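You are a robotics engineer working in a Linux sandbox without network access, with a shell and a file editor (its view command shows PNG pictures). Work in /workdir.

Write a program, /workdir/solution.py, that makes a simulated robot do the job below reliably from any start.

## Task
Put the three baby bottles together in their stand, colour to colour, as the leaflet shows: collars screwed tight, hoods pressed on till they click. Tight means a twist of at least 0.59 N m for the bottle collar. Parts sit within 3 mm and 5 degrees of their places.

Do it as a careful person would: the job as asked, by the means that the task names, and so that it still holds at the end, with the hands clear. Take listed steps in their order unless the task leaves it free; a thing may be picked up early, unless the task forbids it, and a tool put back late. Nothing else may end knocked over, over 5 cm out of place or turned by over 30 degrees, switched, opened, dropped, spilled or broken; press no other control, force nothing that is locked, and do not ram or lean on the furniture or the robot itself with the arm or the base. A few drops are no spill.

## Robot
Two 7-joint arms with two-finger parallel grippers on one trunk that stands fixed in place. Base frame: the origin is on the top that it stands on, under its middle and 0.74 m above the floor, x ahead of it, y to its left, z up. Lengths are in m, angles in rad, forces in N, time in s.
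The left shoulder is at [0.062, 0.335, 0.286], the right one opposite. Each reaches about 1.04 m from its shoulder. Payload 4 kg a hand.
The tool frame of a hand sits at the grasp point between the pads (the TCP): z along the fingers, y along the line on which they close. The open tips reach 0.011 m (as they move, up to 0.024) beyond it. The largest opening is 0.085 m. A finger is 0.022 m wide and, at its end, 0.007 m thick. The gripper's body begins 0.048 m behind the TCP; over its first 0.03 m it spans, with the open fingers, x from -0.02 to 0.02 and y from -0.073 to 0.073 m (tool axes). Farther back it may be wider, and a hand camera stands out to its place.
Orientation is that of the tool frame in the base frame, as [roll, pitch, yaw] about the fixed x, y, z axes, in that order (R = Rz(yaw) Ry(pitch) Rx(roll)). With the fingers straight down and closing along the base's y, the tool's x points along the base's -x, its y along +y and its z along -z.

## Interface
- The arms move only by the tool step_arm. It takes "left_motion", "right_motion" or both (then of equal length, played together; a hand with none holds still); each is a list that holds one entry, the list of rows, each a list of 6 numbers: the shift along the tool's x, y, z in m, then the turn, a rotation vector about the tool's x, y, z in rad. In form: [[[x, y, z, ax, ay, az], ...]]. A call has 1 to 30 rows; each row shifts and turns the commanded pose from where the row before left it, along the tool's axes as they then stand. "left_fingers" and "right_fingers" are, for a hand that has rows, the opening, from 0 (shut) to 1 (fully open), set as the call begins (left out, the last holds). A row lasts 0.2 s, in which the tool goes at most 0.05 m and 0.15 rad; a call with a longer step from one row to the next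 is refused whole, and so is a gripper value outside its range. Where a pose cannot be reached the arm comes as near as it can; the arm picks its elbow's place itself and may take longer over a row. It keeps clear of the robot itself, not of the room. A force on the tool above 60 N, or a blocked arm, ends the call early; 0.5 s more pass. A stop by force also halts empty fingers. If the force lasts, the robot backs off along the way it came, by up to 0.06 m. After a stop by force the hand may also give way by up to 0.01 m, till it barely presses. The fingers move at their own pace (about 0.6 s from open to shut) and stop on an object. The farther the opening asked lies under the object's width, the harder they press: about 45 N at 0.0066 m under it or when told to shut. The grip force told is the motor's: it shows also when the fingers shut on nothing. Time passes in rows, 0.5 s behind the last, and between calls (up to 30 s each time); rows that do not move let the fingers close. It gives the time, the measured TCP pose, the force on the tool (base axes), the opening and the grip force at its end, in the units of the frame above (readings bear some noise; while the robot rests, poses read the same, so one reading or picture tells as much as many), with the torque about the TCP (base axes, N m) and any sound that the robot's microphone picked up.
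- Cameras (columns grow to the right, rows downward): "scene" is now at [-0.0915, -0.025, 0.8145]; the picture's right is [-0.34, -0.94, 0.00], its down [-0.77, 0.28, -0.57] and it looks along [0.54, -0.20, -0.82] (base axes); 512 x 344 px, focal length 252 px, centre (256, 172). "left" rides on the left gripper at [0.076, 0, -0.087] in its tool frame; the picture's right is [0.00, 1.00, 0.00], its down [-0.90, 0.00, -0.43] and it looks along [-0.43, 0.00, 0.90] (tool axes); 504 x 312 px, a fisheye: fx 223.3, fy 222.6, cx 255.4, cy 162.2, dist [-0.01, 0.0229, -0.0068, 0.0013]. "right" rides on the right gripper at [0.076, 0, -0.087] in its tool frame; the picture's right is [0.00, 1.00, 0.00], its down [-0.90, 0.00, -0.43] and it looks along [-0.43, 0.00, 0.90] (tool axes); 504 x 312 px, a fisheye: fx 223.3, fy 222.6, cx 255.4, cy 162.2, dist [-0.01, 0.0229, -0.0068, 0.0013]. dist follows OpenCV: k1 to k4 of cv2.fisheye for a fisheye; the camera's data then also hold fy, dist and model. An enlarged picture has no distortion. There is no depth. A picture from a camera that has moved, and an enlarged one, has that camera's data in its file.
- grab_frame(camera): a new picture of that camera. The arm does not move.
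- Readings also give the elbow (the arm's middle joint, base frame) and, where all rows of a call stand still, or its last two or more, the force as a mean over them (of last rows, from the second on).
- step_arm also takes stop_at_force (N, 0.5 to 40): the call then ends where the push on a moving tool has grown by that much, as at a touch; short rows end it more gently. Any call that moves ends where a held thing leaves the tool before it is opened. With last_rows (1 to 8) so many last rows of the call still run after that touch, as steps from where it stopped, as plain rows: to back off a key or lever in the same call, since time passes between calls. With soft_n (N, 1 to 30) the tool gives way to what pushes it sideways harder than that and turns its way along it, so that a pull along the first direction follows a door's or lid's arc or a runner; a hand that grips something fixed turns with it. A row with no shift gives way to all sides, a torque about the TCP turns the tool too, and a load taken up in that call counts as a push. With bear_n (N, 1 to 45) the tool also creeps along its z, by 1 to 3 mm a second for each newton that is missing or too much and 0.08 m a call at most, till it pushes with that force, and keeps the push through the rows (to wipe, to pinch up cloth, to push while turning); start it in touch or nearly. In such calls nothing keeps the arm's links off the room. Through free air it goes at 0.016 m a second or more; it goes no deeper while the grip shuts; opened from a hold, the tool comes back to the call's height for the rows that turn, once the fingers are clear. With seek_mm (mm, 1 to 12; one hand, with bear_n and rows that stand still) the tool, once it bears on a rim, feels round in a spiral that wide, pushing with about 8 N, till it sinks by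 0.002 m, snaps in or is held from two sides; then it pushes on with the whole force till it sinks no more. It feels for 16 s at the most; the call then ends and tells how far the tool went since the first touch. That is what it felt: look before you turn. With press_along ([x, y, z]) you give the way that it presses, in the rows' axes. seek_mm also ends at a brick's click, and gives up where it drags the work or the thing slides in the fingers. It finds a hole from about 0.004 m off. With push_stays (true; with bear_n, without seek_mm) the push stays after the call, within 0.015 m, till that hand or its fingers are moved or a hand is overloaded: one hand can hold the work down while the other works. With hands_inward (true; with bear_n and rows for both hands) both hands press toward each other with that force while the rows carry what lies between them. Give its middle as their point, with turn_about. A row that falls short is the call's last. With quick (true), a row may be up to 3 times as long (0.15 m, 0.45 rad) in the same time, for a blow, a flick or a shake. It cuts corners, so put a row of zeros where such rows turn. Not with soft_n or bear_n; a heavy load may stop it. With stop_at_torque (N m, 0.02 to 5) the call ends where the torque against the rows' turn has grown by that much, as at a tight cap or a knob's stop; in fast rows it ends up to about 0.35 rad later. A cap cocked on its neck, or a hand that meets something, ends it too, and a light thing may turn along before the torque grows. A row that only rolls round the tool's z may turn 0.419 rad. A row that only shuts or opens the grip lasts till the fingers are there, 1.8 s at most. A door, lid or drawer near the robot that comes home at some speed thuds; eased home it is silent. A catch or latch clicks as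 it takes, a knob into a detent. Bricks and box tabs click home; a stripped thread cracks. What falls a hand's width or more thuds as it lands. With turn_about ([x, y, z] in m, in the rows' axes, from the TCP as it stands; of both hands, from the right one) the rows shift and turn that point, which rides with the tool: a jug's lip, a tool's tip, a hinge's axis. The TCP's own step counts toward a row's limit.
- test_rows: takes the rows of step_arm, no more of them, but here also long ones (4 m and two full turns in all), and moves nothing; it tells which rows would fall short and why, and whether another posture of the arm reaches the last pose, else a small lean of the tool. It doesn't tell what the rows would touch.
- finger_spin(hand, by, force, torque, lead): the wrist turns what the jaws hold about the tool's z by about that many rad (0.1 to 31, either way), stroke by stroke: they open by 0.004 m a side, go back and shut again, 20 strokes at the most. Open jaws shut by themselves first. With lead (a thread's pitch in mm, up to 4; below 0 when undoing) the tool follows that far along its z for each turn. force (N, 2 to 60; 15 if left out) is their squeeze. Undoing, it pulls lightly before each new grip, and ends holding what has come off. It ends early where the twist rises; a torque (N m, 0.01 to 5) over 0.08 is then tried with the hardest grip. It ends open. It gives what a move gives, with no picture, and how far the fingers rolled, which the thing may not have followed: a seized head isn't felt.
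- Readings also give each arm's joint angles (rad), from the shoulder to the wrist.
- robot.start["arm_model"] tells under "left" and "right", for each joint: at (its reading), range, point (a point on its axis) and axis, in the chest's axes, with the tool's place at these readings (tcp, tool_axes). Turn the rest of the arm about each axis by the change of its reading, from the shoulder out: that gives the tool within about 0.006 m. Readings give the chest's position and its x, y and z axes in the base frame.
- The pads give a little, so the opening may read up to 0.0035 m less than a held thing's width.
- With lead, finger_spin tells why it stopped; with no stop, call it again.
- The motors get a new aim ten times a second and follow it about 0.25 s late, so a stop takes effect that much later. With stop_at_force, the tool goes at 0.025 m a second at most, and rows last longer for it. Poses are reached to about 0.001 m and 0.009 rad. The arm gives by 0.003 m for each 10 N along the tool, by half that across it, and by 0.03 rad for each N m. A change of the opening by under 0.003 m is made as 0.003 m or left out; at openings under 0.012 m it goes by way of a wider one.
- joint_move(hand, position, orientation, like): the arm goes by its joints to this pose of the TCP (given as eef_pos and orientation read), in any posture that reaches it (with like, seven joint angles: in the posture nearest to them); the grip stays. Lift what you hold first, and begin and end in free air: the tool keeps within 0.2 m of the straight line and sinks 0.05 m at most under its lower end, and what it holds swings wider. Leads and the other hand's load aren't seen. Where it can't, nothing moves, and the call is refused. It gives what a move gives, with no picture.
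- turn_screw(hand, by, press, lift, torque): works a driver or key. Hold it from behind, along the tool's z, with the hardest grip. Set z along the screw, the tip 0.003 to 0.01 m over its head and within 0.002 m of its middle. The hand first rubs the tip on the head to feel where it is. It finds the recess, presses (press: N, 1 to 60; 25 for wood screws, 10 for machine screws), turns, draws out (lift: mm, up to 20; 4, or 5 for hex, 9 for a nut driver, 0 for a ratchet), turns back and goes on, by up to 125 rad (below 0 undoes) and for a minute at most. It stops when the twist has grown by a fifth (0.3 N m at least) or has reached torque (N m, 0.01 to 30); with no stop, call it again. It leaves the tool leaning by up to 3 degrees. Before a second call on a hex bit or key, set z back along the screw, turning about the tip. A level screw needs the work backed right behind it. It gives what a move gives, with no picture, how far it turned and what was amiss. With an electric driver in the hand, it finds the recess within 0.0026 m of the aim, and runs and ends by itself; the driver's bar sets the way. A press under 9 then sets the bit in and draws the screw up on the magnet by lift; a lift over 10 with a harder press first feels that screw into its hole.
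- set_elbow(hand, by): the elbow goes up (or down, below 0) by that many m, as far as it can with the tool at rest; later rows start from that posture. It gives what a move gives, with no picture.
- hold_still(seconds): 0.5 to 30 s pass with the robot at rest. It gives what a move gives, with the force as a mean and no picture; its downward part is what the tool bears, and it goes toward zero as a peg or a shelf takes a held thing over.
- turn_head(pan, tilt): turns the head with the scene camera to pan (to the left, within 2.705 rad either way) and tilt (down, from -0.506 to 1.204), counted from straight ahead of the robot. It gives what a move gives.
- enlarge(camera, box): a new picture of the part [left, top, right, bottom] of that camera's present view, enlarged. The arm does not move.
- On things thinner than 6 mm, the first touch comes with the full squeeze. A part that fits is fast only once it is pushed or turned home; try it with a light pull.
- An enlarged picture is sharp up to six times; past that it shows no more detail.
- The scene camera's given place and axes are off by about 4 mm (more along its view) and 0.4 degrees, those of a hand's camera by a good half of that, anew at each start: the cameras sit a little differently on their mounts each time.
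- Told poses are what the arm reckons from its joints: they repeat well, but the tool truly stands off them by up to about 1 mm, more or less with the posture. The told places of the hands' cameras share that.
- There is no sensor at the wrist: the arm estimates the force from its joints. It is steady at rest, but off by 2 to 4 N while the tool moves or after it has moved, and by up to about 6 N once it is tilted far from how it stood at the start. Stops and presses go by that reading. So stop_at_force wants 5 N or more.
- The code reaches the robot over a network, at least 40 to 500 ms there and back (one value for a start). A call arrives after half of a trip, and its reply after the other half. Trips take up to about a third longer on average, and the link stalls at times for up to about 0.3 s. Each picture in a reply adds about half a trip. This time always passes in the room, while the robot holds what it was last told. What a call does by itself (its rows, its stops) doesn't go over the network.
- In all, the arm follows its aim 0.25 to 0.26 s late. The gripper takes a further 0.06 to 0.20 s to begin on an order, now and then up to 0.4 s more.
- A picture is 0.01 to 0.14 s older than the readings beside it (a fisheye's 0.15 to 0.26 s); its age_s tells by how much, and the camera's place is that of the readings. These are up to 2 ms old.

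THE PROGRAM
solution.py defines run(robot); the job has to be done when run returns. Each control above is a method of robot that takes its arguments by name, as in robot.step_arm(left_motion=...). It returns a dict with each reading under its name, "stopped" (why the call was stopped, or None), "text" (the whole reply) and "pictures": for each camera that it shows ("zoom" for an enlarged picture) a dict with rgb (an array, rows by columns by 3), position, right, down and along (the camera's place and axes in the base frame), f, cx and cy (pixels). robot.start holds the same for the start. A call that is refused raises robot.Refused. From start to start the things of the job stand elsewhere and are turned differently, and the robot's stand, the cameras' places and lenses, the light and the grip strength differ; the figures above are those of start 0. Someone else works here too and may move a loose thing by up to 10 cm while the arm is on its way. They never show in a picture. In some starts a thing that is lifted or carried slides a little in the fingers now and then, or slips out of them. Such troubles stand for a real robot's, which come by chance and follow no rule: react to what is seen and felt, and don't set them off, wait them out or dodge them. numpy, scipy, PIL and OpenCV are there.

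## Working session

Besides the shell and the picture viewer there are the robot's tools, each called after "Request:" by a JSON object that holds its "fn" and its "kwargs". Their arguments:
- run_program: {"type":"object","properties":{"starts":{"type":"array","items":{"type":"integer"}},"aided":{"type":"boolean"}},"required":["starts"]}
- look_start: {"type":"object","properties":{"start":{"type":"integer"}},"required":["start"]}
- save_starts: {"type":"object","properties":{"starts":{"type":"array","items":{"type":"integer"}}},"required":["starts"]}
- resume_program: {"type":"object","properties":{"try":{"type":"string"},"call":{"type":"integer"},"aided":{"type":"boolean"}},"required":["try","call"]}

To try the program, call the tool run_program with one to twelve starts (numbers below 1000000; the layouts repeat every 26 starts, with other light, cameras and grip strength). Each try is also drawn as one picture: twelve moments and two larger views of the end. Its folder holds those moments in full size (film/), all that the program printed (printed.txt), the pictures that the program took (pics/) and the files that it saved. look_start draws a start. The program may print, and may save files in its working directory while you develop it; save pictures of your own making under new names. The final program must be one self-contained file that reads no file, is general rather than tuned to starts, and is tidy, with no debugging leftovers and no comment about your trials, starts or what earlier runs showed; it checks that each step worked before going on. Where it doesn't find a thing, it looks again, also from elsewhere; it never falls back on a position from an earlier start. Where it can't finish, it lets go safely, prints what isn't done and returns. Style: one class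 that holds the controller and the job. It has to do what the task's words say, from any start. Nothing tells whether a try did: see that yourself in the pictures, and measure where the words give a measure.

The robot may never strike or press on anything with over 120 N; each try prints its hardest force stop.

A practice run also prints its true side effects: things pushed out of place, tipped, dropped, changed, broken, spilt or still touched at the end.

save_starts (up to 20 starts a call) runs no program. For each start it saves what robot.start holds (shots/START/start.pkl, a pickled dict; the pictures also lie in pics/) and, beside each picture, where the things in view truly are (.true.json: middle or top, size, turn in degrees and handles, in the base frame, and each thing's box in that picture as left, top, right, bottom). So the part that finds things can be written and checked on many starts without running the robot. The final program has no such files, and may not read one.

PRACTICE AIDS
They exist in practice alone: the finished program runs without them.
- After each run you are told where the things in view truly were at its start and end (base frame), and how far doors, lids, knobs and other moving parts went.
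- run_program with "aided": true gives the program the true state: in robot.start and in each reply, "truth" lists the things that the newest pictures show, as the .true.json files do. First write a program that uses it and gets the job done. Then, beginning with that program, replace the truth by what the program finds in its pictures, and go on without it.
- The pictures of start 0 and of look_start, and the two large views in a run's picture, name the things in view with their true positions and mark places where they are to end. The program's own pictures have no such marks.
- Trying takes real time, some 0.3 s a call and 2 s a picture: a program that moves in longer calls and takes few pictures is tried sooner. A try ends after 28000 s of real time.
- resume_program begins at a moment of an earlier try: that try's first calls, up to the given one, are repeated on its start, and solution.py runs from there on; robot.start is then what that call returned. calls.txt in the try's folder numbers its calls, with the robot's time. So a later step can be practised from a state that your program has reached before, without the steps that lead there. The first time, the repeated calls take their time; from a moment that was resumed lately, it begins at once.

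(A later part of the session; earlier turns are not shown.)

```bash
cd /workdir && sed -n 820,1190p job.py
```

```text
        """The poses on the way to a pose, along the shortest of a family of arcs around the shoulder that keeps clear."""
        hand, shoulder = self.hand, self.shoulders[self.hand]
        start, goal = (np.array([np.linalg.norm((p - shoulder)[:2]), self.bearing(hand, p), p[2],
                                 wrap(a - self.bearing(hand, p)), b]) for p, a, b in (self.stance(), (point, yaw, tilt)))
        share = np.linspace(0, 1, 31)
        paths = []
        for lift, swing, rising in product((0, .04, .08, .14, .22), (0, .06, -.06, .14, -.14), (0, .2)):
            across = np.clip((share - rising) / (1 - 2 * rising), 0, 1)
            path = start + (goal - start) * across[:, None]
            path[:, 0] += swing * np.sin(np.pi * across)
            top = max(start[2], goal[2]) + lift
            path[:, 2] = (np.interp(share, [0, rising, 1 - rising, 1], [start[2], top, top, goal[2]]) if rising
                          else path[:, 2] + lift * np.sin(np.pi * share) ** .5)
            paths.append(path)

        def unfold(path):
            r, bearing, z, roll, lean = np.moveaxis(path, -1, 0)
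            return shoulder * [1, 1, 0] + level(bearing) * r[..., None] + UP * z[..., None], bearing + roll, lean

        points, yaws, tilts = unfold(np.array(paths))
        reach, gap = self.leeway(hand, points, yaws, tilts, max(opening or 0, self.opening()), carrying=True)
        beats = np.maximum(np.linalg.norm(np.diff(points, axis=1), axis=-1) / .04,
                           np.hypot(np.diff(yaws), np.diff(tilts)) / .13)
        harm = sum(np.maximum(np.minimum(m[:, [0, -1]].min(1) - .002, floor) - m.min(1), 0)
                   for m, floor in ((gap, .008), (reach, 0)))
        cost = beats.sum(1) + 8 * (beats * np.maximum(1 - gap[:, 1:] / .035, 0) ** 2).sum(1) + 1e4 * harm
        best = cost.argmin()
        if harm[best] > .012:
            return None
        clock = np.r_[0, np.cumsum(beats[best] + 1e-6)]
        ticks = np.linspace(0, clock[-1], int(clock[-1]) + 2)[1:-1]
        points, yaws, tilts = unfold(np.stack([np.interp(ticks, clock, column) for column in paths[best].T], -1))
        return list(zip(points, frames(yaws, tilts)))

    def travel(self, point, yaw, tilt, opening=None, within=.004):
        """Goes to a pose without touching anything, if need be by way of the ready pose."""
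        way = self.route(point, yaw, tilt, opening)
        if way is None and self.go_ready():
            way = self.route(point, yaw, tilt, opening)
        if way is None:
            raise RuntimeError('there is no clear way for the arm')
        self.glide(point, frames(yaw, tilt), opening, way, within)

    def go_ready(self):
        point, yaw = self.posture(self.hand, READY)[0], self.homes[self.hand]
        way = self.route(point, yaw, 0., None)
        if way is not None:
            self.glide(point, frames(yaw, 0.), via=way, within=np.inf)
        return way is not None

    def posture(self, hand, angles):
        """The TCP, the tool axes and all joint angles of a posture that faces the way the arm first did."""
        model = self.models[hand]
        angles = [self.homes[hand] * model['axis'][0][2], *angles]
        point, axes = np.array(model['tcp']), np.array(model['tool_axes']).T
        for i in reversed(range(7)):
            turn = turned(unit(np.array(model['axis'][i])) * (angles[i] - model['at'][i]))
            point, axes = model['point'][i] + turn @ (point - model['point'][i]), turn @ axes
        return point + self.chest, axes, angles

    def fold(self, hand, angles):
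        point, axes, angles = self.posture(hand, angles)
        self.call('joint_move', hand=hand, position=point.tolist(), like=[float(a) for a in angles],
                  orientation=Rotation.from_matrix(axes).as_euler('xyz').tolist())

    def park(self):
        if self.hand:
            if not self.go_ready():
                self.rise(max(.38 - self.pose()[0][2], .01))
                self.fold(self.hand, READY)
            self.fold(self.hand, PARKED)
            self.hand = None

    def bring_out(self, hand):
        if hand != self.hand:
            self.park()
            self.fold(hand, READY)
            self.hand = hand

    def rise(self, by):
        self.glide(self.pose()[0] + by * UP, within=np.inf)

    def lower(self, by):
        """Goes straight down until something is touched, by that much at most."""
        point, axes = self.pose()
        return self.play(self.rows_through([(point - by * UP, axes)], .01) + [STILL], stop_at_force=7)

    def bear(self, force, count, shift=0 * UP, turn=0 * UP, about=None, **options):
        """Presses down while that many rows share a shift and a turn about a point, given in base axes."""
        point, axes = self.pose()
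        rows = [[*(shift @ turned(turn * i / count) @ axes / count), *(turn @ axes / count)] for i in range(count)]
        if about is not None:
            options['turn_about'] = ((about - point) @ axes).tolist()
        return self.play(rows, bear_n=force, press_along=(-UP @ axes).tolist(), **options)

    def ease(self):
        self.bear(5, 4)

    # ------------------------------------------------------------ looking

    def camera_at(self, point, axes):
        lens = self.lenses[self.hand]
        return {**lens, 'position': point + axes @ lens['position'],
                **{k: axes @ lens[k] for k in ('right', 'down', 'along')}}

    def picture(self, box):
        """An enlarged picture of the working hand's camera, with the camera's true place."""
        view = dict(self.call('enlarge', camera=self.hand, box=[int(v) for v in box])['pictures']['zoom'])
        shift, turn = np.split(self.mount_errors.get(self.hand, np.zeros(6)), 2)
        point, axes = self.pose()
        camera = self.camera_at(point, axes)
        view.update({k: turned(axes @ turn) @ camera[k] for k in ('right', 'down', 'along')})
        view['position'] = camera['position'] + axes @ shift
        return view

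    def close_up(self, things, margin):
        camera = self.camera_at(*self.pose())
        pixels = np.concatenate([project(camera, rims(t)).reshape(-1, 2) for t in things])
        margin *= camera['f'] / np.linalg.norm(things[-1].foot - camera['position'])
        limits = np.array(camera['rgb'].shape[1::-1])
        return self.picture([*np.clip(pixels.min(0) - margin, 0, limits - 40), *np.clip(pixels.max(0) + margin, 40, limits)])

    def in_hand(self, point, axes):
        return solid(self.held.kind, self.held.colour, point + axes @ self.held.foot, axes @ self.held.axis)

    def hiding(self, target, point, axes, opening, held=True):
        """Blocks that cover, from a hand pose, whatever may hide the target or be taken for it."""
        blocks = [point + block @ axes.T for block in finger_blocks(opening)]
        eye = self.camera_at(point, axes)['position']
        others = [self.in_hand(point, axes)] if self.held and held else []
        for thing in self.loose() + [t for c in self.holes for t in self.stack(c) + [solid('ring', c, self.holes[c])]]:
            in_front = np.linalg.norm(middle_of(thing) - eye) < np.linalg.norm(target.foot - eye)
            itself = held and apart(thing, target) < .03
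            if not itself and (thing.colour == target.colour or in_front and thing.kind != 'ring'):
                others.append(thing)
        for thing in others:
            outline = [(r + .003, z + .003 * np.sign(z - .005)) for r, z in OUTLINES[thing.kind]]
            blocks.append(circles(outline, thing.foot, thing.axis))
        return blocks

    def viewpoint(self, things, hover, yaw, tilt, opening):
        """The place near the hover point from which the hand's camera sees the topmost of these things best."""
        top, axes = things[-1], frames(yaw, tilt)
        forward = (0, .02, -.02, .04, -.04, .065, -.065, .09, -.09, .12, -.12)
        shifts = np.array(list(product(forward, (0, .06, -.06), (0, .03, .07, .11))))
        points = hover + shifts @ np.array([level(yaw), level(yaw + np.pi / 2), UP])
        yaws, tilts = np.full(len(points), yaw), np.full(len(points), tilt)
        reach, gap = self.leeway(self.hand, points, yaws, tilts, opening, carrying=True)
        costs = 6 * np.linalg.norm(shifts, axis=1) + 100 * np.maximum(.012 - gap, 0) + 300 * np.maximum(.002 - reach, 0)
        best = (np.inf, hover)
        for cost, point in sorted(zip(costs, points), key=lambda pair: pair[0]):
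            if cost >= best[0]:
                break
            camera = self.camera_at(point, axes)
            sight = unit(middle_of(top) - camera['position'])
            drawn = silhouette(np.zeros(camera['rgb'].shape[:2], np.uint8), lambda p: project(camera, p),
                               camera['position'], [top], top.colour)
            free = np.pad(np.ones(np.array(drawn.shape) - 60, np.uint8), 30)
            for block in self.hiding(top, point, axes, opening):
                paint(free, project(camera, block), 0)
            cost += 4 * (1 - (drawn * free).sum() / (drawn.sum() + 1))
            cost += 2 * max(np.arccos(min(sight @ camera['along'], 1)) - .35, 0)
            if top.kind == 'bottle':
                cost += 8 * max(.45 - np.arccos(min(abs(sight @ top.axis), 1)), 0)
                cost += 3 * (1 - sample(camera, free, circles(NECK[:1], top.foot, top.axis))[0].mean())
            if cost < best[0]:
                best = (cost, point)
        return best[1]

    def locate(self, things):
        """Looks closely at a part, or at a ring with what stands in it, and fits where they stand."""
        top = things[-1]
        loose = len(things) == 1 and top.kind != 'ring'
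        margin = .05 if loose and (top.kind, top.colour) in self.fallen else .022
        view = self.close_up([t for t in things if t.colour == top.colour], margin)
        hidden = self.hiding(top, *self.pose(), self.opening())
        with_ring = len(things) > 1 and things[0].colour == top.colour

        def model(x):
            return [solid(t.kind, t.colour, [*(x[2:] if with_ring and t.kind == 'ring' else x[:2]), t.foot[2]], t.axis)
                    for t in things]

        rough = match(view, top.colour, lambda x: model(np.r_[x, x]), top.foot[:2], hidden, 64, (6., 3., 1.2))
        fits = [match(view, top.colour, model, np.tile(rough.x, 1 + with_ring), hidden, blurs=(2.5, 1.2))]
        if with_ring and top.kind == 'bottle':
            fits[0].things[-1].foot[:2] = fits[0].x[2:]
        if loose and (top.kind, top.colour) in self.fallen:
            middle, fits = middle_of(fits[0].things[0]), []
            for z in (0, STAND[2]):
                spot = np.r_[on_level(view, project(view, middle), middle[2] - rims(top)[..., 2].min() + z)[:2], z]
                if z == 0 or self.from_stand(spot) < .01:
                    fits.append(match(view, top.colour, lambda x: [solid(top.kind, top.colour, [*x, z])], spot[:2], hidden))
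                    fits += tipped_fits(view, top.kind, top.colour, spot, hidden, 128)
        for fit in fits:
            fit.eye, fit.sharpness = view['position'], 1.
            if top.kind != 'ring':
                traced, fit.sharpness = trace(view, fit.things[-1], np.eye(3)[:2], hidden)
                if top.kind in CLEAR and upright(traced) and fit.sharpness > CLEAR[top.kind]:
                    fit.things[-1] = traced
            fit.good = fit.score > .5 and fit.score + fit.sharpness / 2 > .85
        return max(fits, key=lambda f: f.score + f.sharpness / 3 + .01 * (f.things[-1].axis @ top.axis > .9))

    def inspect(self, things, hover, yaw, tilt, opening=None):
        """Goes to see these things from near a hover point, and gives their fit."""
        self.travel(self.viewpoint(things, hover, yaw, tilt, opening or self.opening()), yaw, tilt, opening)
        return self.locate(things)

    def calibrate(self):
        """Finds how the hand's camera truly sits, by viewing one thing with the wrist turned several ways."""
        targets = [[p] for p in self.loose() if p.kind != 'bottle' and (p.kind, p.colour) not in self.fallen]
        targets += [self.pile(c) for c in self.holes if self.fitted[c][-1:] != ['bottle'] and c not in self.unsure]
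        choices = []
        for things, tilt in product(targets, (0., .4, -.35)):
            top, poses = things[-1], []
            for (back, rise), roll in product(((-.005, .07), (.06, .09)), np.linspace(-2.2, 2.2, 9)):
                yaw = self.bearing(self.hand, top.foot) + roll
                poses.append((top.foot + UP * (height(top.kind) + rise) - (back + .1 * tilt) * level(yaw), yaw))
            points, yaws = map(np.array, zip(*poses))
            reach, gap = self.leeway(self.hand, points, yaws, np.full(len(yaws), tilt), .085)
            usable = ((reach > .005) & (gap > .015)).reshape(2, -1)
            worth = usable.sum() - 8 * abs(tilt) + 2 * (top.kind in ('ring', 'collar'))
            worth += 4 * self.setbacks * self.dice.random()
            if usable.any(1).all():
                rounds = [np.flatnonzero(row) + len(row) * i for i, row in enumerate(usable)]
                picks = {i for r in rounds for i in r[np.round(np.linspace(0, len(r) - 1, 3)).astype(int)]}
                choices.append((worth, things, tilt, [poses[i] for i in sorted(picks, key=lambda i: (i % 9, i))]))
        if not choices:
            raise RuntimeError('there is nothing in reach to check the camera on')
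        _, things, tilt, poses = max(choices, key=lambda c: c[0])
        system, sides = [np.c_[np.diag([.1] * 3 + [.05] * 3), np.zeros((6, 2))]], [np.zeros(6)]
        for point, yaw in poses:
            self.travel(point, yaw, tilt, .085)
            fit = self.locate(things)
            if not fit.good:
                self.lost(things[-1])
            things, axes = fit.things, self.pose()[1]
            if fit.shown > .8:
                sight = middle_of(things[-1]) - fit.eye
                onto_level = np.c_[np.eye(2), -sight[:2] / sight[2]] @ axes
                system.append(np.c_[onto_level, onto_level @ np.cross(np.eye(3), sight @ axes).T, -np.eye(2)])
                sides.append(-things[-1].foot[:2])
        system, sides = np.vstack(system), np.concatenate(sides)
        errors = np.linalg.lstsq(system, sides, rcond=None)[0]
        if len(sides) < 12 or abs(system @ errors - sides)[6:].max() > .001 + .0003 * self.setbacks:
            raise RuntimeError('the views for checking the camera disagree')
        self.mount_errors[self.hand] = errors[:6]

    def gauge(self):
        """Follows how far the held part has slid between the pads since it was first seen there."""
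        if self.held.kind == 'bottle':
            return
        point, axes = self.pose()
        was = self.in_hand(point, axes)

        def slid(x):
            return [solid(was.kind, was.colour, was.foot + x * was.axis, was.axis)]

        hidden = self.hiding(was, point, axes, self.opening(), held=False)
        fit = match(self.close_up([was], .014), was.colour, slid, [0], hidden)
        if self.held.seen_at is None:
            self.held.seen_at = np.clip(fit.x[0], -.0012, .0012)  # no more than the camera can be off
        elif fit.score > .75:
            self.held.foot += (fit.x[0] - self.held.seen_at) * self.held.axis

    def survey(self, pan):
        """Looks over the table with the scene camera."""
        self.park()
        self.call('turn_head', pan=float(np.clip(pan, -2.7, 2.7)), tilt=1.05)
        whole = self.call('grab_frame', camera='scene')['pictures']['scene']
        size = np.tile(whole['rgb'].shape[1::-1], 2)
        boxes = [(size * [x, y, x + .4, y + .4]).astype(int).tolist() for x, y in product((0, .3, .6), repeat=2)]
        views = [dict(self.call('enlarge', camera='scene', box=box)['pictures']['zoom']) for box in boxes]
        if self.leaflet is None:
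            sure = [t for view in views for t in sightings(view, self.wanted()) if t.kind in ('collar', 'hood', 'ring')]
            spots = self.places or [t.foot for t in sorted(sure, key=lambda t: -t.score)[:12]]
            if spots:
                pose, score = find_leaflet(whole, np.median(spots, axis=0))
                self.leaflet = pose if score > .7 else None
        if self.holes and self.setbacks:
            self.follow_stand(whole)
        for view in views:
            self.note(view)

    def note(self, view, hidden=()):
        """Keeps what a picture shows of loose parts."""
        hidden = list(hidden) + [rims(t) for c in self.holes for t in self.stack(c)]
        if self.leaflet is not None:
            hidden += [sheet_points(self.leaflet, np.array([a, a + .25] * 2), np.array([0, 0, 1, 1.]))
                       for a in np.arange(4) / 4]
        self.seen += sightings(view, self.wanted(), self.fallen, hidden)
        if not self.holes:
            self.find_stand()

    def look_from(self, hand, bearing, far, tilt):
        """Looks over the table with a hand's camera, if the arm can get there."""
        point = self.shoulders[hand] * [1, 1, 0] + far * level(bearing) + .42 * UP
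        reach, gap = self.leeway(hand, point, np.array(bearing), np.array(tilt), .085)
        if reach > 0 and gap > .01:
            self.bring_out(hand)
            way = self.route(point, bearing, tilt, .085)
            if way is not None:
                self.glide(point, frames(bearing, tilt), .085, way, within=np.inf)
                point, axes = self.pose()
                size = np.tile(self.lenses[hand]['rgb'].shape[1::-1], 2)
                for x, y in product((.1, .45), (0, .33)):
                    view = self.picture(size * [x, y, x + .45, y + .5])
                    self.note(view, [point + block @ axes.T for block in finger_blocks(self.opening())])

    def looks(self):
        """Looks over the table from one place after another."""
        self.survey(self.first_pan)
        for side in (.8, -.8):
            if self.leaflet is None and not self.places:
                self.survey(self.first_pan + side)
        yield
        known = [t.foot for t in self.loose()] + list(self.holes.values())
        middle = np.median(known, axis=0) if known else np.zeros(3)
        for hand in sorted(HANDS, key=lambda h: np.linalg.norm(self.shoulders[h] - middle)):
            for side, (far, tilt) in product((0, .7, -.7), ((.33, .05), (.45, .5))):
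                bearing = self.bearing(hand, middle) + side + .2 * self.setbacks * self.dice.normal()
                yield self.look_from(hand, bearing, far, tilt)
        for side in (.8, -.8):
            yield self.survey(self.first_pan + side)

    def search(self):
        """Finds the stand and the loose parts anew, and looks on while any of them is in doubt."""
        self.seen = []
        if self.setbacks > 2 and not any(self.fitted.values()):
            self.holes = {}
        for count, _ in enumerate(self.looks()):
            if self.holes and len(self.trusted(.78 - .015 * count)) == len(self.wanted()):
                break
            if self.setbacks:
                found = [(p.kind, p.colour) for p in self.loose()]
                self.fallen |= {key for key in self.wanted() if found.count(key) < self.wanted().count(key)}
        if not self.holes:
            raise RuntimeError('the stand is not to be seen')
        self.places = self.places or [p.foot for p in self.trusted(.7) if upright(p)] + [self.stand()[0] * [1, 1, 0]]

    def lost(self, thing):
        self.phantoms.append(thing)
        if self.setbacks:
            self.fallen.add((thing.kind, thing.colour))
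        raise RuntimeError(f'the {thing.colour} {thing.kind} is not where it had been seen')

    # ------------------------------------------------------------ handling parts

    def confirm(self, part, yaw, tilt):
        """Looks closely at a loose part, and gives it as it truly stands or lies, if that is about as expected."""
        hover = grip_point(part, yaw, tilt) + UP * (.09 if part.kind == 'bottle' else .07)
        fit = self.inspect([part], hover, yaw, tilt, GRIPS[part.kind].around)
        found = fit.things[0]
        if not fit.good or fit.shown < .5 or apart(found, part) > .06:
            self.lost(part)
        self.forget(part)
        self.remember(found)
        return found if np.linalg.norm(middle_of(found) - middle_of(part)) < .02 and found.axis @ part.axis > .97 else None

    def grasp(self, part, yaw, tilt, spare=0.):
        """Shuts the fingers on a part and tells from how high they came; spare allows for errors in place and width."""
        grip, point = part.grip, grip_point(part, yaw, tilt)
        over = rims(part)[..., 2].max() + .012 + spare - (point + frames(yaw, tilt)[:, 2] * tip_reach(grip.width))[2]
        rises = np.r_[0, over + np.arange(0, .13, .02)]
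        gaps = self.leeway(self.hand, point + rises[:, None] * UP, yaw + 0 * rises, tilt + 0 * rises, grip.around, part)[1]
        if gaps[0] < -grip.brush - .002:
            raise RuntimeError(f'there is no room for the fingers at the {part.kind}')
        over = rises[1 + np.argmax(gaps[1:] > .002)]
        self.travel(point + over * UP, yaw, tilt, grip.around + spare, within=.002)
        self.glide(point, frames(yaw, tilt), within=.001, stop_at_force=12)
        self.play([STILL] * 2, grip.shut)
        if not self.gripping() or abs(self.opening() - grip.width) > grip.slack + spare:
```

```bash
cd /workdir && sed -n 1190,1550p job.py
```

```text
        if not self.gripping() or abs(self.opening() - grip.width) > grip.slack + spare:
            self.play([STILL], grip.around + spare)
            raise RuntimeError(f'the fingers missed the {part.kind}')
        point, axes = self.pose()
        self.held = solid(part.kind, part.colour, (part.foot - point) @ axes, part.axis @ axes)
        self.held.foot[1] = -grip.fallen * self.held.axis[1]
        self.held.places, self.held.seen_at = [(middle_of(part) * [1, 1, 0], yaw, tilt)], None
        self.forget(part)
        return over

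    def held_foot(self):
        if not self.gripping():
            raise RuntimeError(f'the {self.held.kind} has slipped out')
        return self.in_hand(*self.pose()).foot

    def let_go(self):
        self.play([STILL], max(self.opening(), GRIPS[self.held.kind].width) + .012)
        self.held = None

    def set_down(self):
        """Sets the held part down at the first of its places; the last one is where it was taken."""
        spot, yaw, tilt = self.held.places[0]
        part = self.in_hand(0 * UP, frames(yaw, tilt))
        self.travel(spot - middle_of(part) * [1, 1, 0] + UP * (.05 - rims(part)[..., 2].min()), yaw, tilt)
        if not self.lower(.052):
            self.bear(5, 9)
        self.held_foot()
        if rims(self.in_hand(*self.pose()))[..., 2].min() < -.016 and len(self.held.places) > 1:
            del self.held.places[0]
            self.places = sorted(self.places, key=lambda p: np.linalg.norm(p - self.stand()[0]))[:-1]
            raise RuntimeError(f'there is no table under the {part.kind}')
        self.let_go()
        lean = min((0, LYING[part.kind], np.pi), key=lambda lean: abs(np.arccos(np.clip(part.axis[2], -1, 1)) - lean))
        self.remember(resting(part.kind, part.colour, spot, lean, heading_of(part)))
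        self.fallen.add((part.kind, part.colour))
        self.rise(.08)

    def set_aside(self, part, seat):
        """Moves a part that lies, sits askew or is out of one arm's range to where it can be taken the usual way."""
        plan = self.plan_aside(part, seat)
        if plan.cost == np.inf and part.score < CERTAIN:
            self.phantoms.append(part)
            plan = self.plan(*[solid('crown', None, [*middle_of(part)[:2], .16])] * 2)
            self.work_with(plan)
            self.confirm(part, plan.take, plan.tilt)
            self.phantoms.pop()
            return
        if plan.cost == np.inf:
            plan = self.plan_rescue(part)
        if plan.cost == np.inf:
            self.phantoms.append(part)
            raise RuntimeError(f'there is no way to take the {part.kind}')
        self.work_with(plan)
        found = self.confirm(part, plan.take, plan.tilt) if part.foot[2] < .06 else part
        if found:
            found.grip = plan.grip
            over = self.grasp(found, plan.take + np.cross(part.axis, found.axis)[2], plan.tilt, plan.spare)
            self.held.places.insert(0, plan.place)
            self.rise(max(over, .06))
            self.set_down()

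    def align(self, spot):
        """Brings the held part right above a spot."""
        for _ in range(6):
            miss = (spot - self.held_foot()) * [1, 1, 0]
            if np.linalg.norm(miss) < .0005:
                break
            self.play([[*(miss @ self.pose()[1]), 0, 0, 0], STILL, STILL])

    def view_hole(self, colour, hover, yaw, tilt, opening=None):
        """Looks at a hole and gives the fit of what should be there; follows the stand if it has shifted."""
        fit = self.inspect(self.pile(colour), hover, yaw, tilt, opening)
        shift = (fit.things[0].foot - self.holes[colour]) * [1, 1, 0]
        if fit.good and (fit.things[-1].kind != 'teat' or colour not in self.unsure):
            all_off = not self.centres or colour in self.centres and np.linalg.norm(shift) > .008
            for c in self.holes if all_off else [colour]:
                self.holes[c] = self.holes[c] + shift
        return fit

    def aim_at_hole(self, colour, hover, yaw, tilt, opening=None):
        """Looks at a hole and gives the foot of the topmost thing there."""
        fit = self.view_hole(colour, hover, yaw, tilt, opening)
        if not fit.good:
            self.doubt(colour)
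            raise RuntimeError(f'the {colour} place in the stand looks wrong')
        self.centres[colour] = fit.things[-1].foot
        return self.centres[colour].copy()

    def doubt(self, colour):
        self.centres.pop(colour, None)
        if self.fitted[colour]:
            self.unsure.add(colour)

    def review(self, colour, hover, yaw, tilt):
        """Checks that the topmost part at a hole sits in its place; one that doesn't counts as loose again."""
        fit = self.view_hole(colour, hover, yaw, tilt)
        expected, known = self.stack(colour)[-1], self.centres.get(colour)
        expected.foot[:2] = expected.foot[:2] if known is None else known[:2]
        self.unsure.discard(colour)
        miss = apart(fit.things[-1], expected)
        fixed = (expected.kind, colour) in self.fast or expected.kind == 'collar' and self.turned[colour]
        if fixed or fit.good and miss < (.006 if expected.kind == 'hood' else .004) + .003 * (known is None):
            return
        self.fitted[colour].pop()
        self.fallen.add((expected.kind, expected.colour))
        if fit.score < .58 or miss > .025:
            self.doubt(colour)
            raise RuntimeError(f'the {expected.kind} is not in the {colour} place')
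        self.remember(fit.things[-1])

    def put(self, colour, yaw, tilt):
        """Sets the held part in its place at the hole of this colour."""
        kind, axes = self.held.kind, frames(yaw, tilt)
        top, rim, slack = {'bottle': (.045, .034, .015), 'teat': (.118, .115, .003),
                           'collar': (.15, .118, .004), 'hood': (.15, .122, .004)}[kind]
        for attempt in range(6):
            hover = np.r_[self.holes[colour][:2], max(top + .03, .135)] - axes @ self.held.foot
            offset = .0017 * (attempt > 1) * level(yaw + attempt * np.pi / 2)
            spot = self.aim_at_hole(colour, hover, yaw, tilt) * [1, 1, 0] + offset
            self.held_foot()
            self.gauge()
            over = spot - axes @ self.held.foot
            corner = (np.r_[over[:2], self.pose()[0][2]], axes)
            self.glide(over + (top + .012) * UP, axes, via=[corner], within=.002, step=.02)
            self.glide(over + (rim + .007) * UP, axes, step=.02, stop_at_force=12)
            self.align(spot)
            self.sounds = ''
            self.lower(self.held_foot()[2] - RESTS[kind] + .003)
            proud = self.held_foot()[2] - RESTS[kind]
            if proud < slack:
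                break
            if kind in ('collar', 'hood') and proud < .013:
                # It may have caught, and lifting it would pull the bottle out, so it is felt in instead.
                self.bear(10, 4, seek_mm=5)
                break
            self.rise(top + .025 - self.held_foot()[2])
        else:
            self.doubt(colour)
            raise RuntimeError(f'the {kind} does not go in')
        if kind == 'hood':
            self.press_home(colour, 26)
        self.let_go()
        self.fitted[colour].append(kind)
        self.unsure.add(colour)
        self.rise(.075)
        self.review(colour, self.pose()[0], yaw, tilt)

    def press_home(self, colour, force):
        self.bear(force, 10)
        self.ease()
        if 'snap' in self.sounds or 'click' in self.sounds:
            self.fast.add(('hood', colour))

    def snap(self, colour):
        """Presses on the top of a hood with the shut fingers until it clicks."""
        crown = solid('crown', colour, self.stack(colour)[-1].foot + height('hood') * UP)
        plan = self.plan(crown, crown)
        self.work_with(plan)
        self.aim_at_hole(colour, grip_point(crown, plan.take, plan.tilt) + .04 * UP, plan.take, plan.tilt, .06)
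        crown.foot[:2] = self.centres[colour][:2]
        point = grip_point(crown, plan.take, plan.tilt)
        self.travel(point + .04 * UP, plan.take, plan.tilt, 0., within=.002)
        self.sounds = ''
        self.lower(.046)
        self.press_home(colour, 45)
        if self.setbacks and -.009 < self.pose()[0][2] - point[2] < -.004:
            self.fast.add(('hood', colour))
        self.rise(.05)
        if ('hood', colour) not in self.fast:
            self.doubt(colour)
            raise RuntimeError('the hood does not click')

    def regrip(self, foot, yaw, tilt):
        """Turns the open fingers around a collar on its bottle to this yaw, and shuts them."""
        here, bearing = self.stance()[1], self.bearing(self.hand, foot)
        yaws = bearing + np.linspace(wrap(here - bearing), wrap(yaw - bearing), 12)[1:]
        poses = [(screw_point(foot, y, tilt), frames(y, tilt)) for y in yaws]
        self.glide(*poses[-1], via=poses[:-1], within=.0015)
        self.play([STILL] * 2, GRIPS['collar'].shut)
        if abs(self.opening() - GRIPS['collar'].width) > .003:
            raise RuntimeError('the fingers missed the collar')

    def run_down(self, colour, foot, plan, most):
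        """Turns a collar by that much at most, pressing on it so that the bottle stays still, until it meets its seat."""
        span, stops = plan.first - plan.last, 0
        while most > 0 and stops < 2:
            self.regrip(foot, plan.first, plan.tilt)
            self.bear(24, 4)
            stopped = self.bear(24, int(span / .14) + 1, turn=-span * UP, about=foot, stop_at_torque=.22)
            if not stopped:
                self.ease()
            self.play([STILL], .058)
            turn = (plan.first - self.stance()[1] + .1) % (2 * np.pi)
            self.turned[colour] += turn
            foot[2] = self.stack(colour)[-1].foot[2]
            stops = 1 + stops * (turn < .7) if stopped and foot[2] < SEATS['collar'] + .002 else 0
            most -= max(turn, .5)

    def tighten(self, foot, plan, press, torque):
        """Leans the bottle until it wedges in its hole, and twists the collar; tells if that bore the torque."""
        middle, line = self.stand()
        way = line if (middle - foot) @ line > 0 else -line
        yaw = min(np.linspace(plan.last + .55, plan.first, 20), key=lambda y: abs(level(y - .2) @ line))
        self.regrip(foot, yaw, plan.tilt)
        collar, lowest = (foot - self.pose()[0]) @ self.pose()[1], self.pose()[0][2] - .004
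        lean, idle, pushed = np.radians(7) * np.cross(UP, way), self.force(), 0.
        self.bear(press, 4)
        self.bear(press, 6, turn=lean, about=np.r_[foot[:2], .02])
        while not pushed or (idle - self.force()) @ way < .42 * press and pushed < .016:
            self.bear(press, 2, shift=.002 * way)
            pushed += .002
        point, axes = self.pose()
        stopped = self.bear(press, 17, shift=.004 * way, turn=-.5 * turned(lean) @ UP, about=point + axes @ collar,
                            stop_at_torque=torque)
        tight = 'torque' in (stopped or '') and self.pose()[0][2] > lowest
        if not stopped:
            self.bear(press, 4, shift=-(pushed + .004) * way)
            self.ease()
        self.play([STILL], .056)
        self.glide(screw_point(foot, self.stance()[1], plan.tilt), frames(self.stance()[1], plan.tilt), within=.005)
        return tight

    def screw(self, colour):
        """Screws a collar down until it has borne well over the torque asked for, twice if it can."""
        plan = self.plan_strokes(colour)
        self.work_with(plan)
        hover = screw_point(self.stack(colour)[-1].foot, plan.first, plan.tilt) + .075 * UP
        foot = self.aim_at_hole(colour, hover, plan.first, plan.tilt, .058)
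        point = screw_point(foot, plan.first, plan.tilt)
        self.travel(point + .055 * UP, plan.first, plan.tilt)
        self.glide(point, frames(plan.first, plan.tilt), within=.002, stop_at_force=12)
        proofs = 0
        del self.centres[colour]
        for most, press, torque in ((12, 26, .95), (0, 28, .92), (3, 28, .9), (0, 30, .85), (3, 30, .82), (0, 32, .8)):
            self.run_down(colour, foot, plan, 0 if proofs else most)
            proofs += self.tighten(foot, plan, press, torque)
            if proofs:
                self.fast.add(('collar', colour))
            if proofs == 2:
                break
        self.rise(.075)
        if not proofs:
            raise RuntimeError('the collar did not get tight')

    # ------------------------------------------------------------ the job

    def work_with(self, plan):
        if plan.cost == np.inf:
            raise RuntimeError('no arm can get there')
        self.bring_out(plan.hand)
        if plan.hand not in self.mount_errors:
            self.calibrate()

    def fit_next(self, kind):
        """Fits the part of this kind that is easiest to get at, or makes a difficult one easier."""
        empty = [c for c in COLOURS if kind not in self.fitted[c]]
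        choices = [(part, c) for part in self.loose() for c in empty if part.kind == kind and part.colour in (c, 'amber')]
        if not choices:
            # It may have slipped into its place.
            for colour in empty:
                self.fitted[colour].append(kind)
                self.unsure.add(colour)
            return
        awkward = [(part, c) for part, c in choices
                   if not upright(part) or min(apart(part, self.seat(kind, hole)) for hole in COLOURS) < .03]
        plans = [] if awkward else [(self.plan(part, self.seat(kind, c)), part, c) for part, c in choices]
        plan, part, colour = min(plans or [(Thing(cost=np.inf), *awkward[0])], key=lambda p: p[0].cost)
        if plan.cost == np.inf:
            return self.set_aside(part, self.seat(kind, colour))
        self.work_with(plan)
        part = self.confirm(part, plan.take, plan.tilt)
        if part:
            self.grasp(part, plan.take, plan.tilt)
            self.gauge()
            self.rise(.125 if kind == 'bottle' else .06)
            self.put(colour, plan.give, plan.tilt)

    def advance(self):
        """Does the next step of the leaflet."""
        if self.unsure:
            colour = min(self.unsure)
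            top = self.stack(colour)[-1]
            plan = self.plan(top, top)
            self.work_with(plan)
            return self.review(colour, grip_point(top, plan.take, plan.tilt) + .075 * UP, plan.take, plan.tilt)
        for kind in KINDS:
            for colour in COLOURS:
                if kind in ('collar', 'hood') and kind in self.fitted[colour] and (kind, colour) not in self.fast:
                    return self.screw(colour) if kind == 'collar' else self.snap(colour)
            if any(kind not in parts for parts in self.fitted.values()):
                return self.fit_next(kind)

    def undone(self):
        """What is still to be done, in words."""
        words = []
        for kind, colour in product(KINDS, COLOURS):
            if kind not in self.fitted[colour]:
                words.append(f'the {colour} bottle is not in the stand' if kind == 'bottle' else
                             f'the {colour} bottle has no {kind}')
            elif colour in self.unsure and kind == self.fitted[colour][-1]:
                words.append(f'the {kind} at the {colour} place is not checked')
            elif kind in ('collar', 'hood') and (kind, colour) not in self.fast:
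                words.append(f"the {colour} {kind} is not {'tight' if kind == 'collar' else 'clicked on'}")
        return words

    def clear_away(self):
        """Frees the working hand and parks both arms."""
        if self.held and self.gripping():
            try:
                self.rise(max(.17 - self.held_foot()[2], .01))
                self.set_down()
            except self.troubles:
                if self.held and self.gripping():
                    self.lower(self.held_foot()[2])
        if self.held:
            part, self.held = self.in_hand(*self.pose()), None
            self.fallen.add((part.kind, part.colour))
            for colour, parts in self.fitted.items():
                belongs = part.kind not in parts and part.colour in (colour, 'amber')
                if belongs and apart(part, self.seat(part.kind, colour)) < .035:
                    parts.append(part.kind)
                    self.unsure.add(colour)
        if self.hand:
            if self.gripping():
                self.play([STILL], self.opening() + .012)
            self.rise(max(.23 - self.pose()[0][2], .01))
            self.park()
        for hand in self.unparked:
            self.hand = hand
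            self.rise(max(.36 - self.pose()[0][2], .01))
        self.hand = None
        while self.unparked:
            self.fold(self.unparked[0], READY)
            self.fold(self.unparked[0], PARKED)
            self.unparked.pop(0)

    def run(self):
        patience, lookout = 120, True
        while self.undone() and patience > 0 and self.setbacks < 9:
            try:
                if lookout:
                    self.clear_away()
                    self.search()
                    lookout = False
                left = len(self.undone())
                self.advance()
                if len(self.undone()) < left:
                    self.setbacks = 0
                patience -= 1
            except self.troubles as trouble:
                print(f'Beginning the step anew: {trouble}.')
                self.setbacks, patience, lookout = self.setbacks + 1, patience - 3, True
        try:
            self.clear_away()
        except self.troubles as trouble:
            print(f'The arms could not be parked: {trouble}.')
        print('Not done: ' + '; '.join(self.undone()) + '.' if self.undone() else 'All three bottles are put together.')


def run(robot):
    BottleAssembler(robot).run()
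```

```bash
cd /workdir && ls runs | tail -20 && cat dev/inject.py && cat dev/wrap.py && cat dev/build.py
```

```text
050_start583
050_start584
050_start605
051_start624
051_start625
051_start626
051_start627
051_start628
051_start629
051_start630
051_start631
051_start632
051_start633
051_start634
051_start635
052_start633
053_start608
053_start609
053_start610
053_start634
INJECT={
 201:[('slip','teat',.015,0.),('slip','collar',.022,1.),('slip','hood',.025,2.)],
 202:[('slip','bottle',.02,1.),('slip','teat',.008,2.),('slip','hood',.01,0.)],
 203:[('off','hood',.007),('off','collar',.005),('off','teat',.005),('stand','bottle',np.array([.05,.04,0]))],
 204:[('drop','hood',.03),('drop','hood',.08),('drop','collar',.09),('drop','teat',.06)],
}

INJECT.update({
 401:[('pocket','teat',.04,.03),('pocket','teat',.04,-.035),('pocket','teat',.02,.05),('pocket','teat',.04,.02)],
 402:[('pocket','teat',.04,-.03),('pocket','teat',.035,.04),('pocket','teat',.0,.05),('pocket','collar',.04,.03),('pocket','collar',.04,-.035),('pocket','collar',.01,.055)],
 403:[('pocket','teat',.04,.025),('pocket','teat',.04,-.02),('pocket','hood',.04,.03),('pocket','hood',.04,-.035),('pocket','hood',.01,.055)],
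 404:[('pocket','bottle',.03,.04),('pocket','bottle',.0,-.05),('pocket','teat',.04,.01),('pocket','teat',.04,-.028)],
})
INJECT.update({
 411:[('pocket','teat',.04,.02),('pocket','collar',.04,.03),('pocket','hood',.04,.03)],
 412:[('pocket','teat',.04,-.028),('pocket','collar',.04,-.035),('pocket','hood',.04,-.035)],
 413:[('pocket','teat',.04,.01),('pocket','collar',.01,.05),('pocket','hood',.01,.05)],
 414:[('pocket','teat',.03,.04),('pocket','collar',.04,.028),('pocket','hood',.03,.042)],
})
STOP={401:'teat',404:'teat',542:'bottle'}
RESUME={332:dict(hand='left',holes={'pink':(608,497),'blue':(553,436),'green':(499,374)},fitted=dict(pink=2,blue=2,green=1),fallen=[('teat','amber')],stop='teat',
  places=[(.669,.261),(.551,.08),(.62,.348),(.756,.39),(.72,.567),(.544,.273),(.471,.239),(.238,.357),(.343,.059),(.393,.139),(.359,.223),(.613,.142),(.555,.436)])}
INJECT.update({579:[('slip','teat',.015,0.),('slip','collar',.022,1.),('void',(.6,.3))]})
def aims(kind,*ds): return [('aim',kind,d,2.*i) for i,d in enumerate(ds)]
INJECT.update({
 582:aims('teat',.002,.003)+aims('collar',.0015,.002,.0025,.003)+aims('hood',.003,.004),
 583:aims('bottle',.004)+aims('collar',.003,.0025,.002,.0015,.001)+aims('hood',.002,.005),
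 584:aims('teat',.004)+aims('collar',.001,.004,.002,.0035,.0015),
 605:[('drop','hood',.08),('slip','hood',.025,2.),('slip','teat',.015,0.),('pocket','teat',.04,.03),('void',(.6,.3))]})
INJECT.update({
 608:aims('collar',.003,.004,.005)+aims('hood',.006,.007)+[('gauge','hood',.0)]*2+[('gauge','hood',.008)],
 609:[('gauge','collar',.006),('gauge','collar',-.005),('gauge','collar',.005),('gauge','hood',.006),('gauge','hood',-.005)]+aims('hood',0,0,.008),
 610:aims('collar',.0035,.0025,.006)+aims('hood',.005,.009)})
"""dev wrapper: logs everything to log.txt, compares with truth, saves fits, injects faults"""
import sys,pickle,time,traceback,os
sys.path.insert(0,'/workdir')
import job
from job import *
from inject import INJECT
np.set_printoptions(precision=4,suppress=True,linewidth=200)
N={'bottle':'baby bottle','teat':'bottle teat','dome':'bottle teat','collar':'bottle collar','hood':'bottle hood','ring':'bottle stand'}
def mm(v,d=1): return '('+' '.join('%.*f'%(d,x*1000) for x in np.ravel(v))+')'
def ff(v,d=0): return '('+' '.join('%.*f'%(d,x) for x in np.ravel(v))+')'
LAST={}
def bare(t): return Thing(**{**vars(t),'grip':None})
_match=job.match
def match_(view,colour,model,start,hidden=(),*a,**k):
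    r=_match(view,colour,model,start,hidden,*a,**k); LAST.update(view=view,hidden=hidden,fit=r,score=r.score); return r
job.match=match_
def desc(t): return '%s %s%s'%(t.colour[0],t.kind,mm(middle_of(t)[:2],0))+('' if upright(t) else ' lean%d h%d'%(np.degrees(np.arccos(t.axis[2])),np.degrees(heading_of(t))))
class Dev(job.BottleAssembler):
    def __init__(s,robot):
        s.f=open('log.txt','w'); s.n=0; s.truth=robot.start.get('truth') or []; s.aided=bool(s.truth); s.k=0; s.t0=time.time(); s.notes=[]
        s.inj=list(INJECT.get(int(os.getcwd().split('start')[-1].split('_')[0]),[]))
        if robot.start['t']>0:
            now=robot.start; n=os.getcwd().split('start')[-1].split('_')[0]
            super().__init__(Thing(Refused=robot.Refused,start=pickle.load(open('/workdir/shots/%s/start.pkl'%n,'rb')))); s.robot=robot; s.now.update(now); s.inj=[]
            st=RESUME[int(n)]; s.unparked=[]; s.hand=st['hand']; s.holes={c:np.array([*h,34])/1e3 for c,h in st['holes'].items()}
            s.fitted={c:list(KINDS[:k]) for c,k in st['fitted'].items()}; s.fallen=set(st['fallen']); s.setbacks=1; s.stop=st.get('stop')
            s.fast={(k,c) for c in COLOURS for k in s.fitted[c][2:]}; s.turned={c:12.*(len(s.fitted[c])>2) for c in COLOURS}
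            s.places=[np.array([*p,0]) for p in st['places']]
        else: super().__init__(robot)
    def log(s,*a): print(*a,file=s.f,flush=True)
    def due(s,*key):
        for i in s.inj:
            if i[:len(key)]==key: s.inj.remove(i); s.log('== INJECT',i); return i
    def call(s,name,**k):
        s.n+=1
        r=super().call(name,**k)
        if r.get('truth'): s.truth=r['truth']
        h=s.hand or k.get('hand')
        if name in('step_arm','joint_move') and h:
            o=' '.join('%s=%.3g'%(a.split('_')[-1][:4] if a!='bear_n' else 'bear',b*(85 if 'fing' in a else 1)) for a,b in k.items() if isinstance(b,(int,float)))
            rows=k.get(h+'_motion',[[]])[0]
            extra=[l[:90] for l in r['text'].split('\n') if not l.startswith(('t:','left_','right_','chest','head','stops so')) and 'joints allow' not in l and l.strip()]
            p,R=s.pose(h)
            with open('elbow.txt','a') as g: print(s.n,name[0],h,*np.round(np.r_[s.shoulders[h],p,R.ravel(),r[h+'_elbow'],r[h+'_joint angles']],4),file=g)
            s.log('  #%d %s%d %s p%s y%.2f t%.2f F%s T%s w%.1f g%.0f'%(s.n,name[0]+h[0],len(rows),o,mm(p),np.arctan2(R[0,1],-R[1,1]),np.arctan2(R[2,0],-R[2,2]),ff(r[h+'_wrist_force']),ff(r[h+'_ft_torque'],2),r[h+'_gripper_width']*1000,r[h+'_finger_force']),*extra)
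        return r
    def true(s,kind,xy):
        T=[t for t in s.truth if t['name']==N[kind]]
        if not T or not s.aided: return None
        if kind=='ring':
            t=T[0]; T=[dict(t,centre=np.array(t['centre'])+k*.0825*level(np.radians(t['yaw']))) for k in(-1,0,1)]
        return min(T,key=lambda t:np.linalg.norm(np.array(t['centre'][:2])-xy[:2]))
    def show(s,tag,things,score,shown,extra='',was=None):
        top=things[-1]; t=s.true(top.kind,middle_of(top)); view=LAST['view']
        s.log('  FIT%d@%d %s %s s%.2f v%.2f'%(s.k,s.n,tag,desc(top),score,shown),'' if t is None else 'err%s dz%.1f tilt%s'%(mm(middle_of(top)[:2]-t['centre'][:2]),(top.foot[2]-t['foot_top_z'][0])*1000,t['tilt']),extra)
        v={k:view[k] for k in('position','right','down','along','f','cx','cy')}; v['png']=cv2.imencode('.jpg',view['rgb'],[1,97,cv2.IMWRITE_JPEG_SAMPLING_FACTOR,cv2.IMWRITE_JPEG_SAMPLING_FACTOR_444])[1]
        with open('fits.pkl','ab') as f: pickle.dump(dict(tag=tag,n=s.n,i=s.k,view=v,hidden=LAST['hidden'],things=[bare(t) for t in things],score=score,shown=shown,truth=s.truth,pose=s.pose(),cal=s.hand in s.mount_errors,was=was and bare(was),opening=s.opening()),f)
        s.k+=1
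    def locate(s,things):
        fit=super().locate(things); s.show('loc',fit.things,fit.score,fit.shown,'e%.2f'%fit.sharpness); return fit
    def gauge(s):
        if s.held.kind=='bottle': return
        lifted=s.held.seen_at is not None; was=s.in_hand(*s.pose()); super().gauge(); now=s.in_hand(*s.pose()); d=now.foot-was.foot
        s.show('slid' if lifted else 'took',[now],LAST['score'],LAST['fit'].shown,'d'+mm(d)+' x'+mm(LAST['fit'].x),was)
        i=lifted and s.due('gauge',was.kind)
        if i: s.held.foot+=i[2]*s.held.axis
        if lifted and abs(d[2])>.0025: s.notes.append('%s slid %.0f'%(was.kind,d[2]*1000))
    def calibrate(s):
        s.log('== calibrate',s.hand)
        try: super().calibrate()
        finally: s.log('  mount',mm(s.mount_errors.get(s.hand,np.zeros(1))))
    def state(s,xy,r=.04):
        if s.aided: s.log('  TRUE',' '.join('%s%s y%d t%d z%s;'%(t['name'].split()[-1],mm(t['centre'][:2],0),t['yaw'],t['tilt'],t['foot_top_z'][0]) for t in s.truth if np.linalg.norm(np.array(t['centre'][:2])-xy[:2])<r or 'stand' in t['name']))
    def search(s):
        super().search(); s.log('== search',len(s.trusted(.7)),len(s.wanted()),'leaflet',s.leaflet,'holes',{c:mm(h[:2],0) for c,h in s.holes.items()})
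        s.log('    ','; '.join('%s %.2f %s'%(desc(p),p.score,(lambda t:'' if t is None else 'e%.0f'%(np.linalg.norm(middle_of(p)[:2]-t['centre'][:2])*1000))(s.true(p.kind,middle_of(p)))) for p in s.loose()))
    def rel(s,foot):
        if not s.aided: return s.log('  REL')
        s.call('enlarge',camera=s.hand,box=[150,60,350,260]); a,b=s.true('collar',foot),s.true('bottle',foot)
        s.log('  REL',a and b and (a['yaw']-b['yaw'])%360,'bottle',b and b['yaw'])
    def tighten(s,foot,plan,press,torque):
        s.rel(foot); s.log('== tighten',press,'tilt %.2f'%plan.tilt); r=super().tighten(foot,plan,press,torque); s.log('  tight',r); s.rel(foot)
        s.proofs+='+' if r else '-'
        return r
    def screw(s,colour):
        s.proofs=''; s.log('== screw',colour)
        try: super().screw(colour)
        finally: s.notes.append(s.proofs)
    def view_hole(s,colour,*a,**k):
        try: return super().view_hole(colour,*a,**k)
        finally: s.state(s.holes[colour],.03)
    def put(s,colour,yaw,tilt):
        s.log('== put',s.held.kind,colour,'%.2f %.2f'%(yaw,tilt)); kind=s.held.kind
        i=s.due('drop',kind)
        if i: s.rise(i[2]); s.play([STILL]*3,GRIPS[kind].width+.006)
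        i=s.due('lay',kind)
        if i:
            spot,y,t=s.held.places[0]; s.held.places=[(spot,y,t+i[2])]; s.set_down(); raise RuntimeError('laid')
        i=s.due('stand',kind)
        if i: s.holes={c:h+i[2] for c,h in s.holes.items()}
        s.off=s.due('off',kind)
        return super().put(colour,yaw,tilt)
    def plan_aside(s,part,seat):
        p=super().plan_aside(part,seat); i=p.cost<1e9 and s.due('void')
        if i: p.place=(np.array([*i[1],0.]),s.bearing(p.hand,np.array([*i[1],0.])),p.place[2])
        return p
    def slip(s):
        s.play([STILL]*3,GRIPS[s.held.kind].width+.006); raise RuntimeError('injected slip')
    def aim_at_hole(s,colour,hover,yaw,tilt,opening=None):
        r=super().aim_at_hole(colour,hover,yaw,tilt,opening)
        i=s.held and s.due('pocket',s.held.kind)
        if i:
            mid,line=s.stand(); way=line if (mid-r)@line>-.01 else -line; side=np.cross(line,UP); side*=np.sign(side@(s.shoulders[s.hand]-mid))*np.sign(i[3])
            s.glide(s.pose()[0]+(r+way*i[2]+side*abs(i[3])-s.held_foot())*[1,1,0]); p=s.pose()[0]; y,t=s.stance()[1:]
            dz=np.arange(0,.2,.005); g=s.leeway(s.hand,p-dz[:,None]*UP,y+0*dz,t+0*dz,s.opening()+.008,carrying=True)[1]
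            s.lower(dz[max(np.argmax(g<.002)-1,1)]); s.play([STILL]*3,GRIPS[s.held.kind].width+.006); s.rise(.1); raise RuntimeError('injected')
        i=s.held and s.due('slip',s.held.kind)
        if i:
            s.glide(s.pose()[0]+(r-s.held_foot())*[1,1,0]+i[2]*level(yaw+i[3])); s.slip()
        return r
    def align(s,spot):
        i=s.due('aim',s.held.kind)
        super().align(spot+(i[2]*level(i[3]) if i else 0))
        if getattr(s,'off',None):
            o,s.off=s.off,None; s.glide(s.pose()[0]+o[2]*level(s.stance()[1]),within=.002); s.play([STILL]*2,GRIPS[s.held.kind].width+.008)
    def undone(s):
        stop=getattr(s,'stop',None) or STOP.get(int(os.getcwd().split('start')[-1].split('_')[0]))
        return [] if stop and not s.unsure and not s.inj and all(stop in f for f in s.fitted.values()) else super().undone()
    def plan_rescue(s,part):
        p=super().plan_rescue(part); s.notes.append('rescue'); s.log('== rescue plan %.1f'%p.cost,*([mm([p.grip.width,p.grip.shift],0),'turn%.1f tilt%.2f'%(p.grip.turn,p.tilt)] if p.cost<1e9 else [])); return p
    def advance(s):
        try: return super().advance()
        except Exception as e:
            s.log('== recover',repr(e)); s.notes.append('%s@%d'%(str(e)[:24],s.n)); raise
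    def run(s):
        try: super().run()
        except BaseException:
            s.log(traceback.format_exc()); print(traceback.format_exc()[-300:])
        finally: print('real %.0fs'%(time.time()-s.t0),s.notes)
def logged(name):
    def f(s,*a,**k):
        s.log('==',name,*[desc(x) if hasattr(x,'foot') else np.round(x,2) if isinstance(x,float) else x for x in a if not isinstance(x,np.ndarray)])
        return getattr(job.BottleAssembler,name)(s,*a,**k)
    setattr(Dev,name,f)
for n in ('confirm','snap','survey','look_from','set_down','set_aside','review','go_ready'): logged(n)
def run(robot): Dev(robot).run()
"""self-contained logging build of job.py as solution.py"""
import re
j=open('/workdir/job.py').read(); w=open('/workdir/dev/wrap.py').read(); i=open('/workdir/dev/inject.py').read()
w=w.replace("sys.path.insert(0,'/workdir')\nimport job\nfrom job import *\nfrom inject import INJECT\n",i).replace('job.match=match_','match=match_').replace('job.','')
open('/workdir/solution.py','w').write(j+'\n\n'+w)
import os; os.system("sed -i \"s/print(f'Beginning the step anew: {trouble}.')/pass/\" /workdir/solution.py")
```

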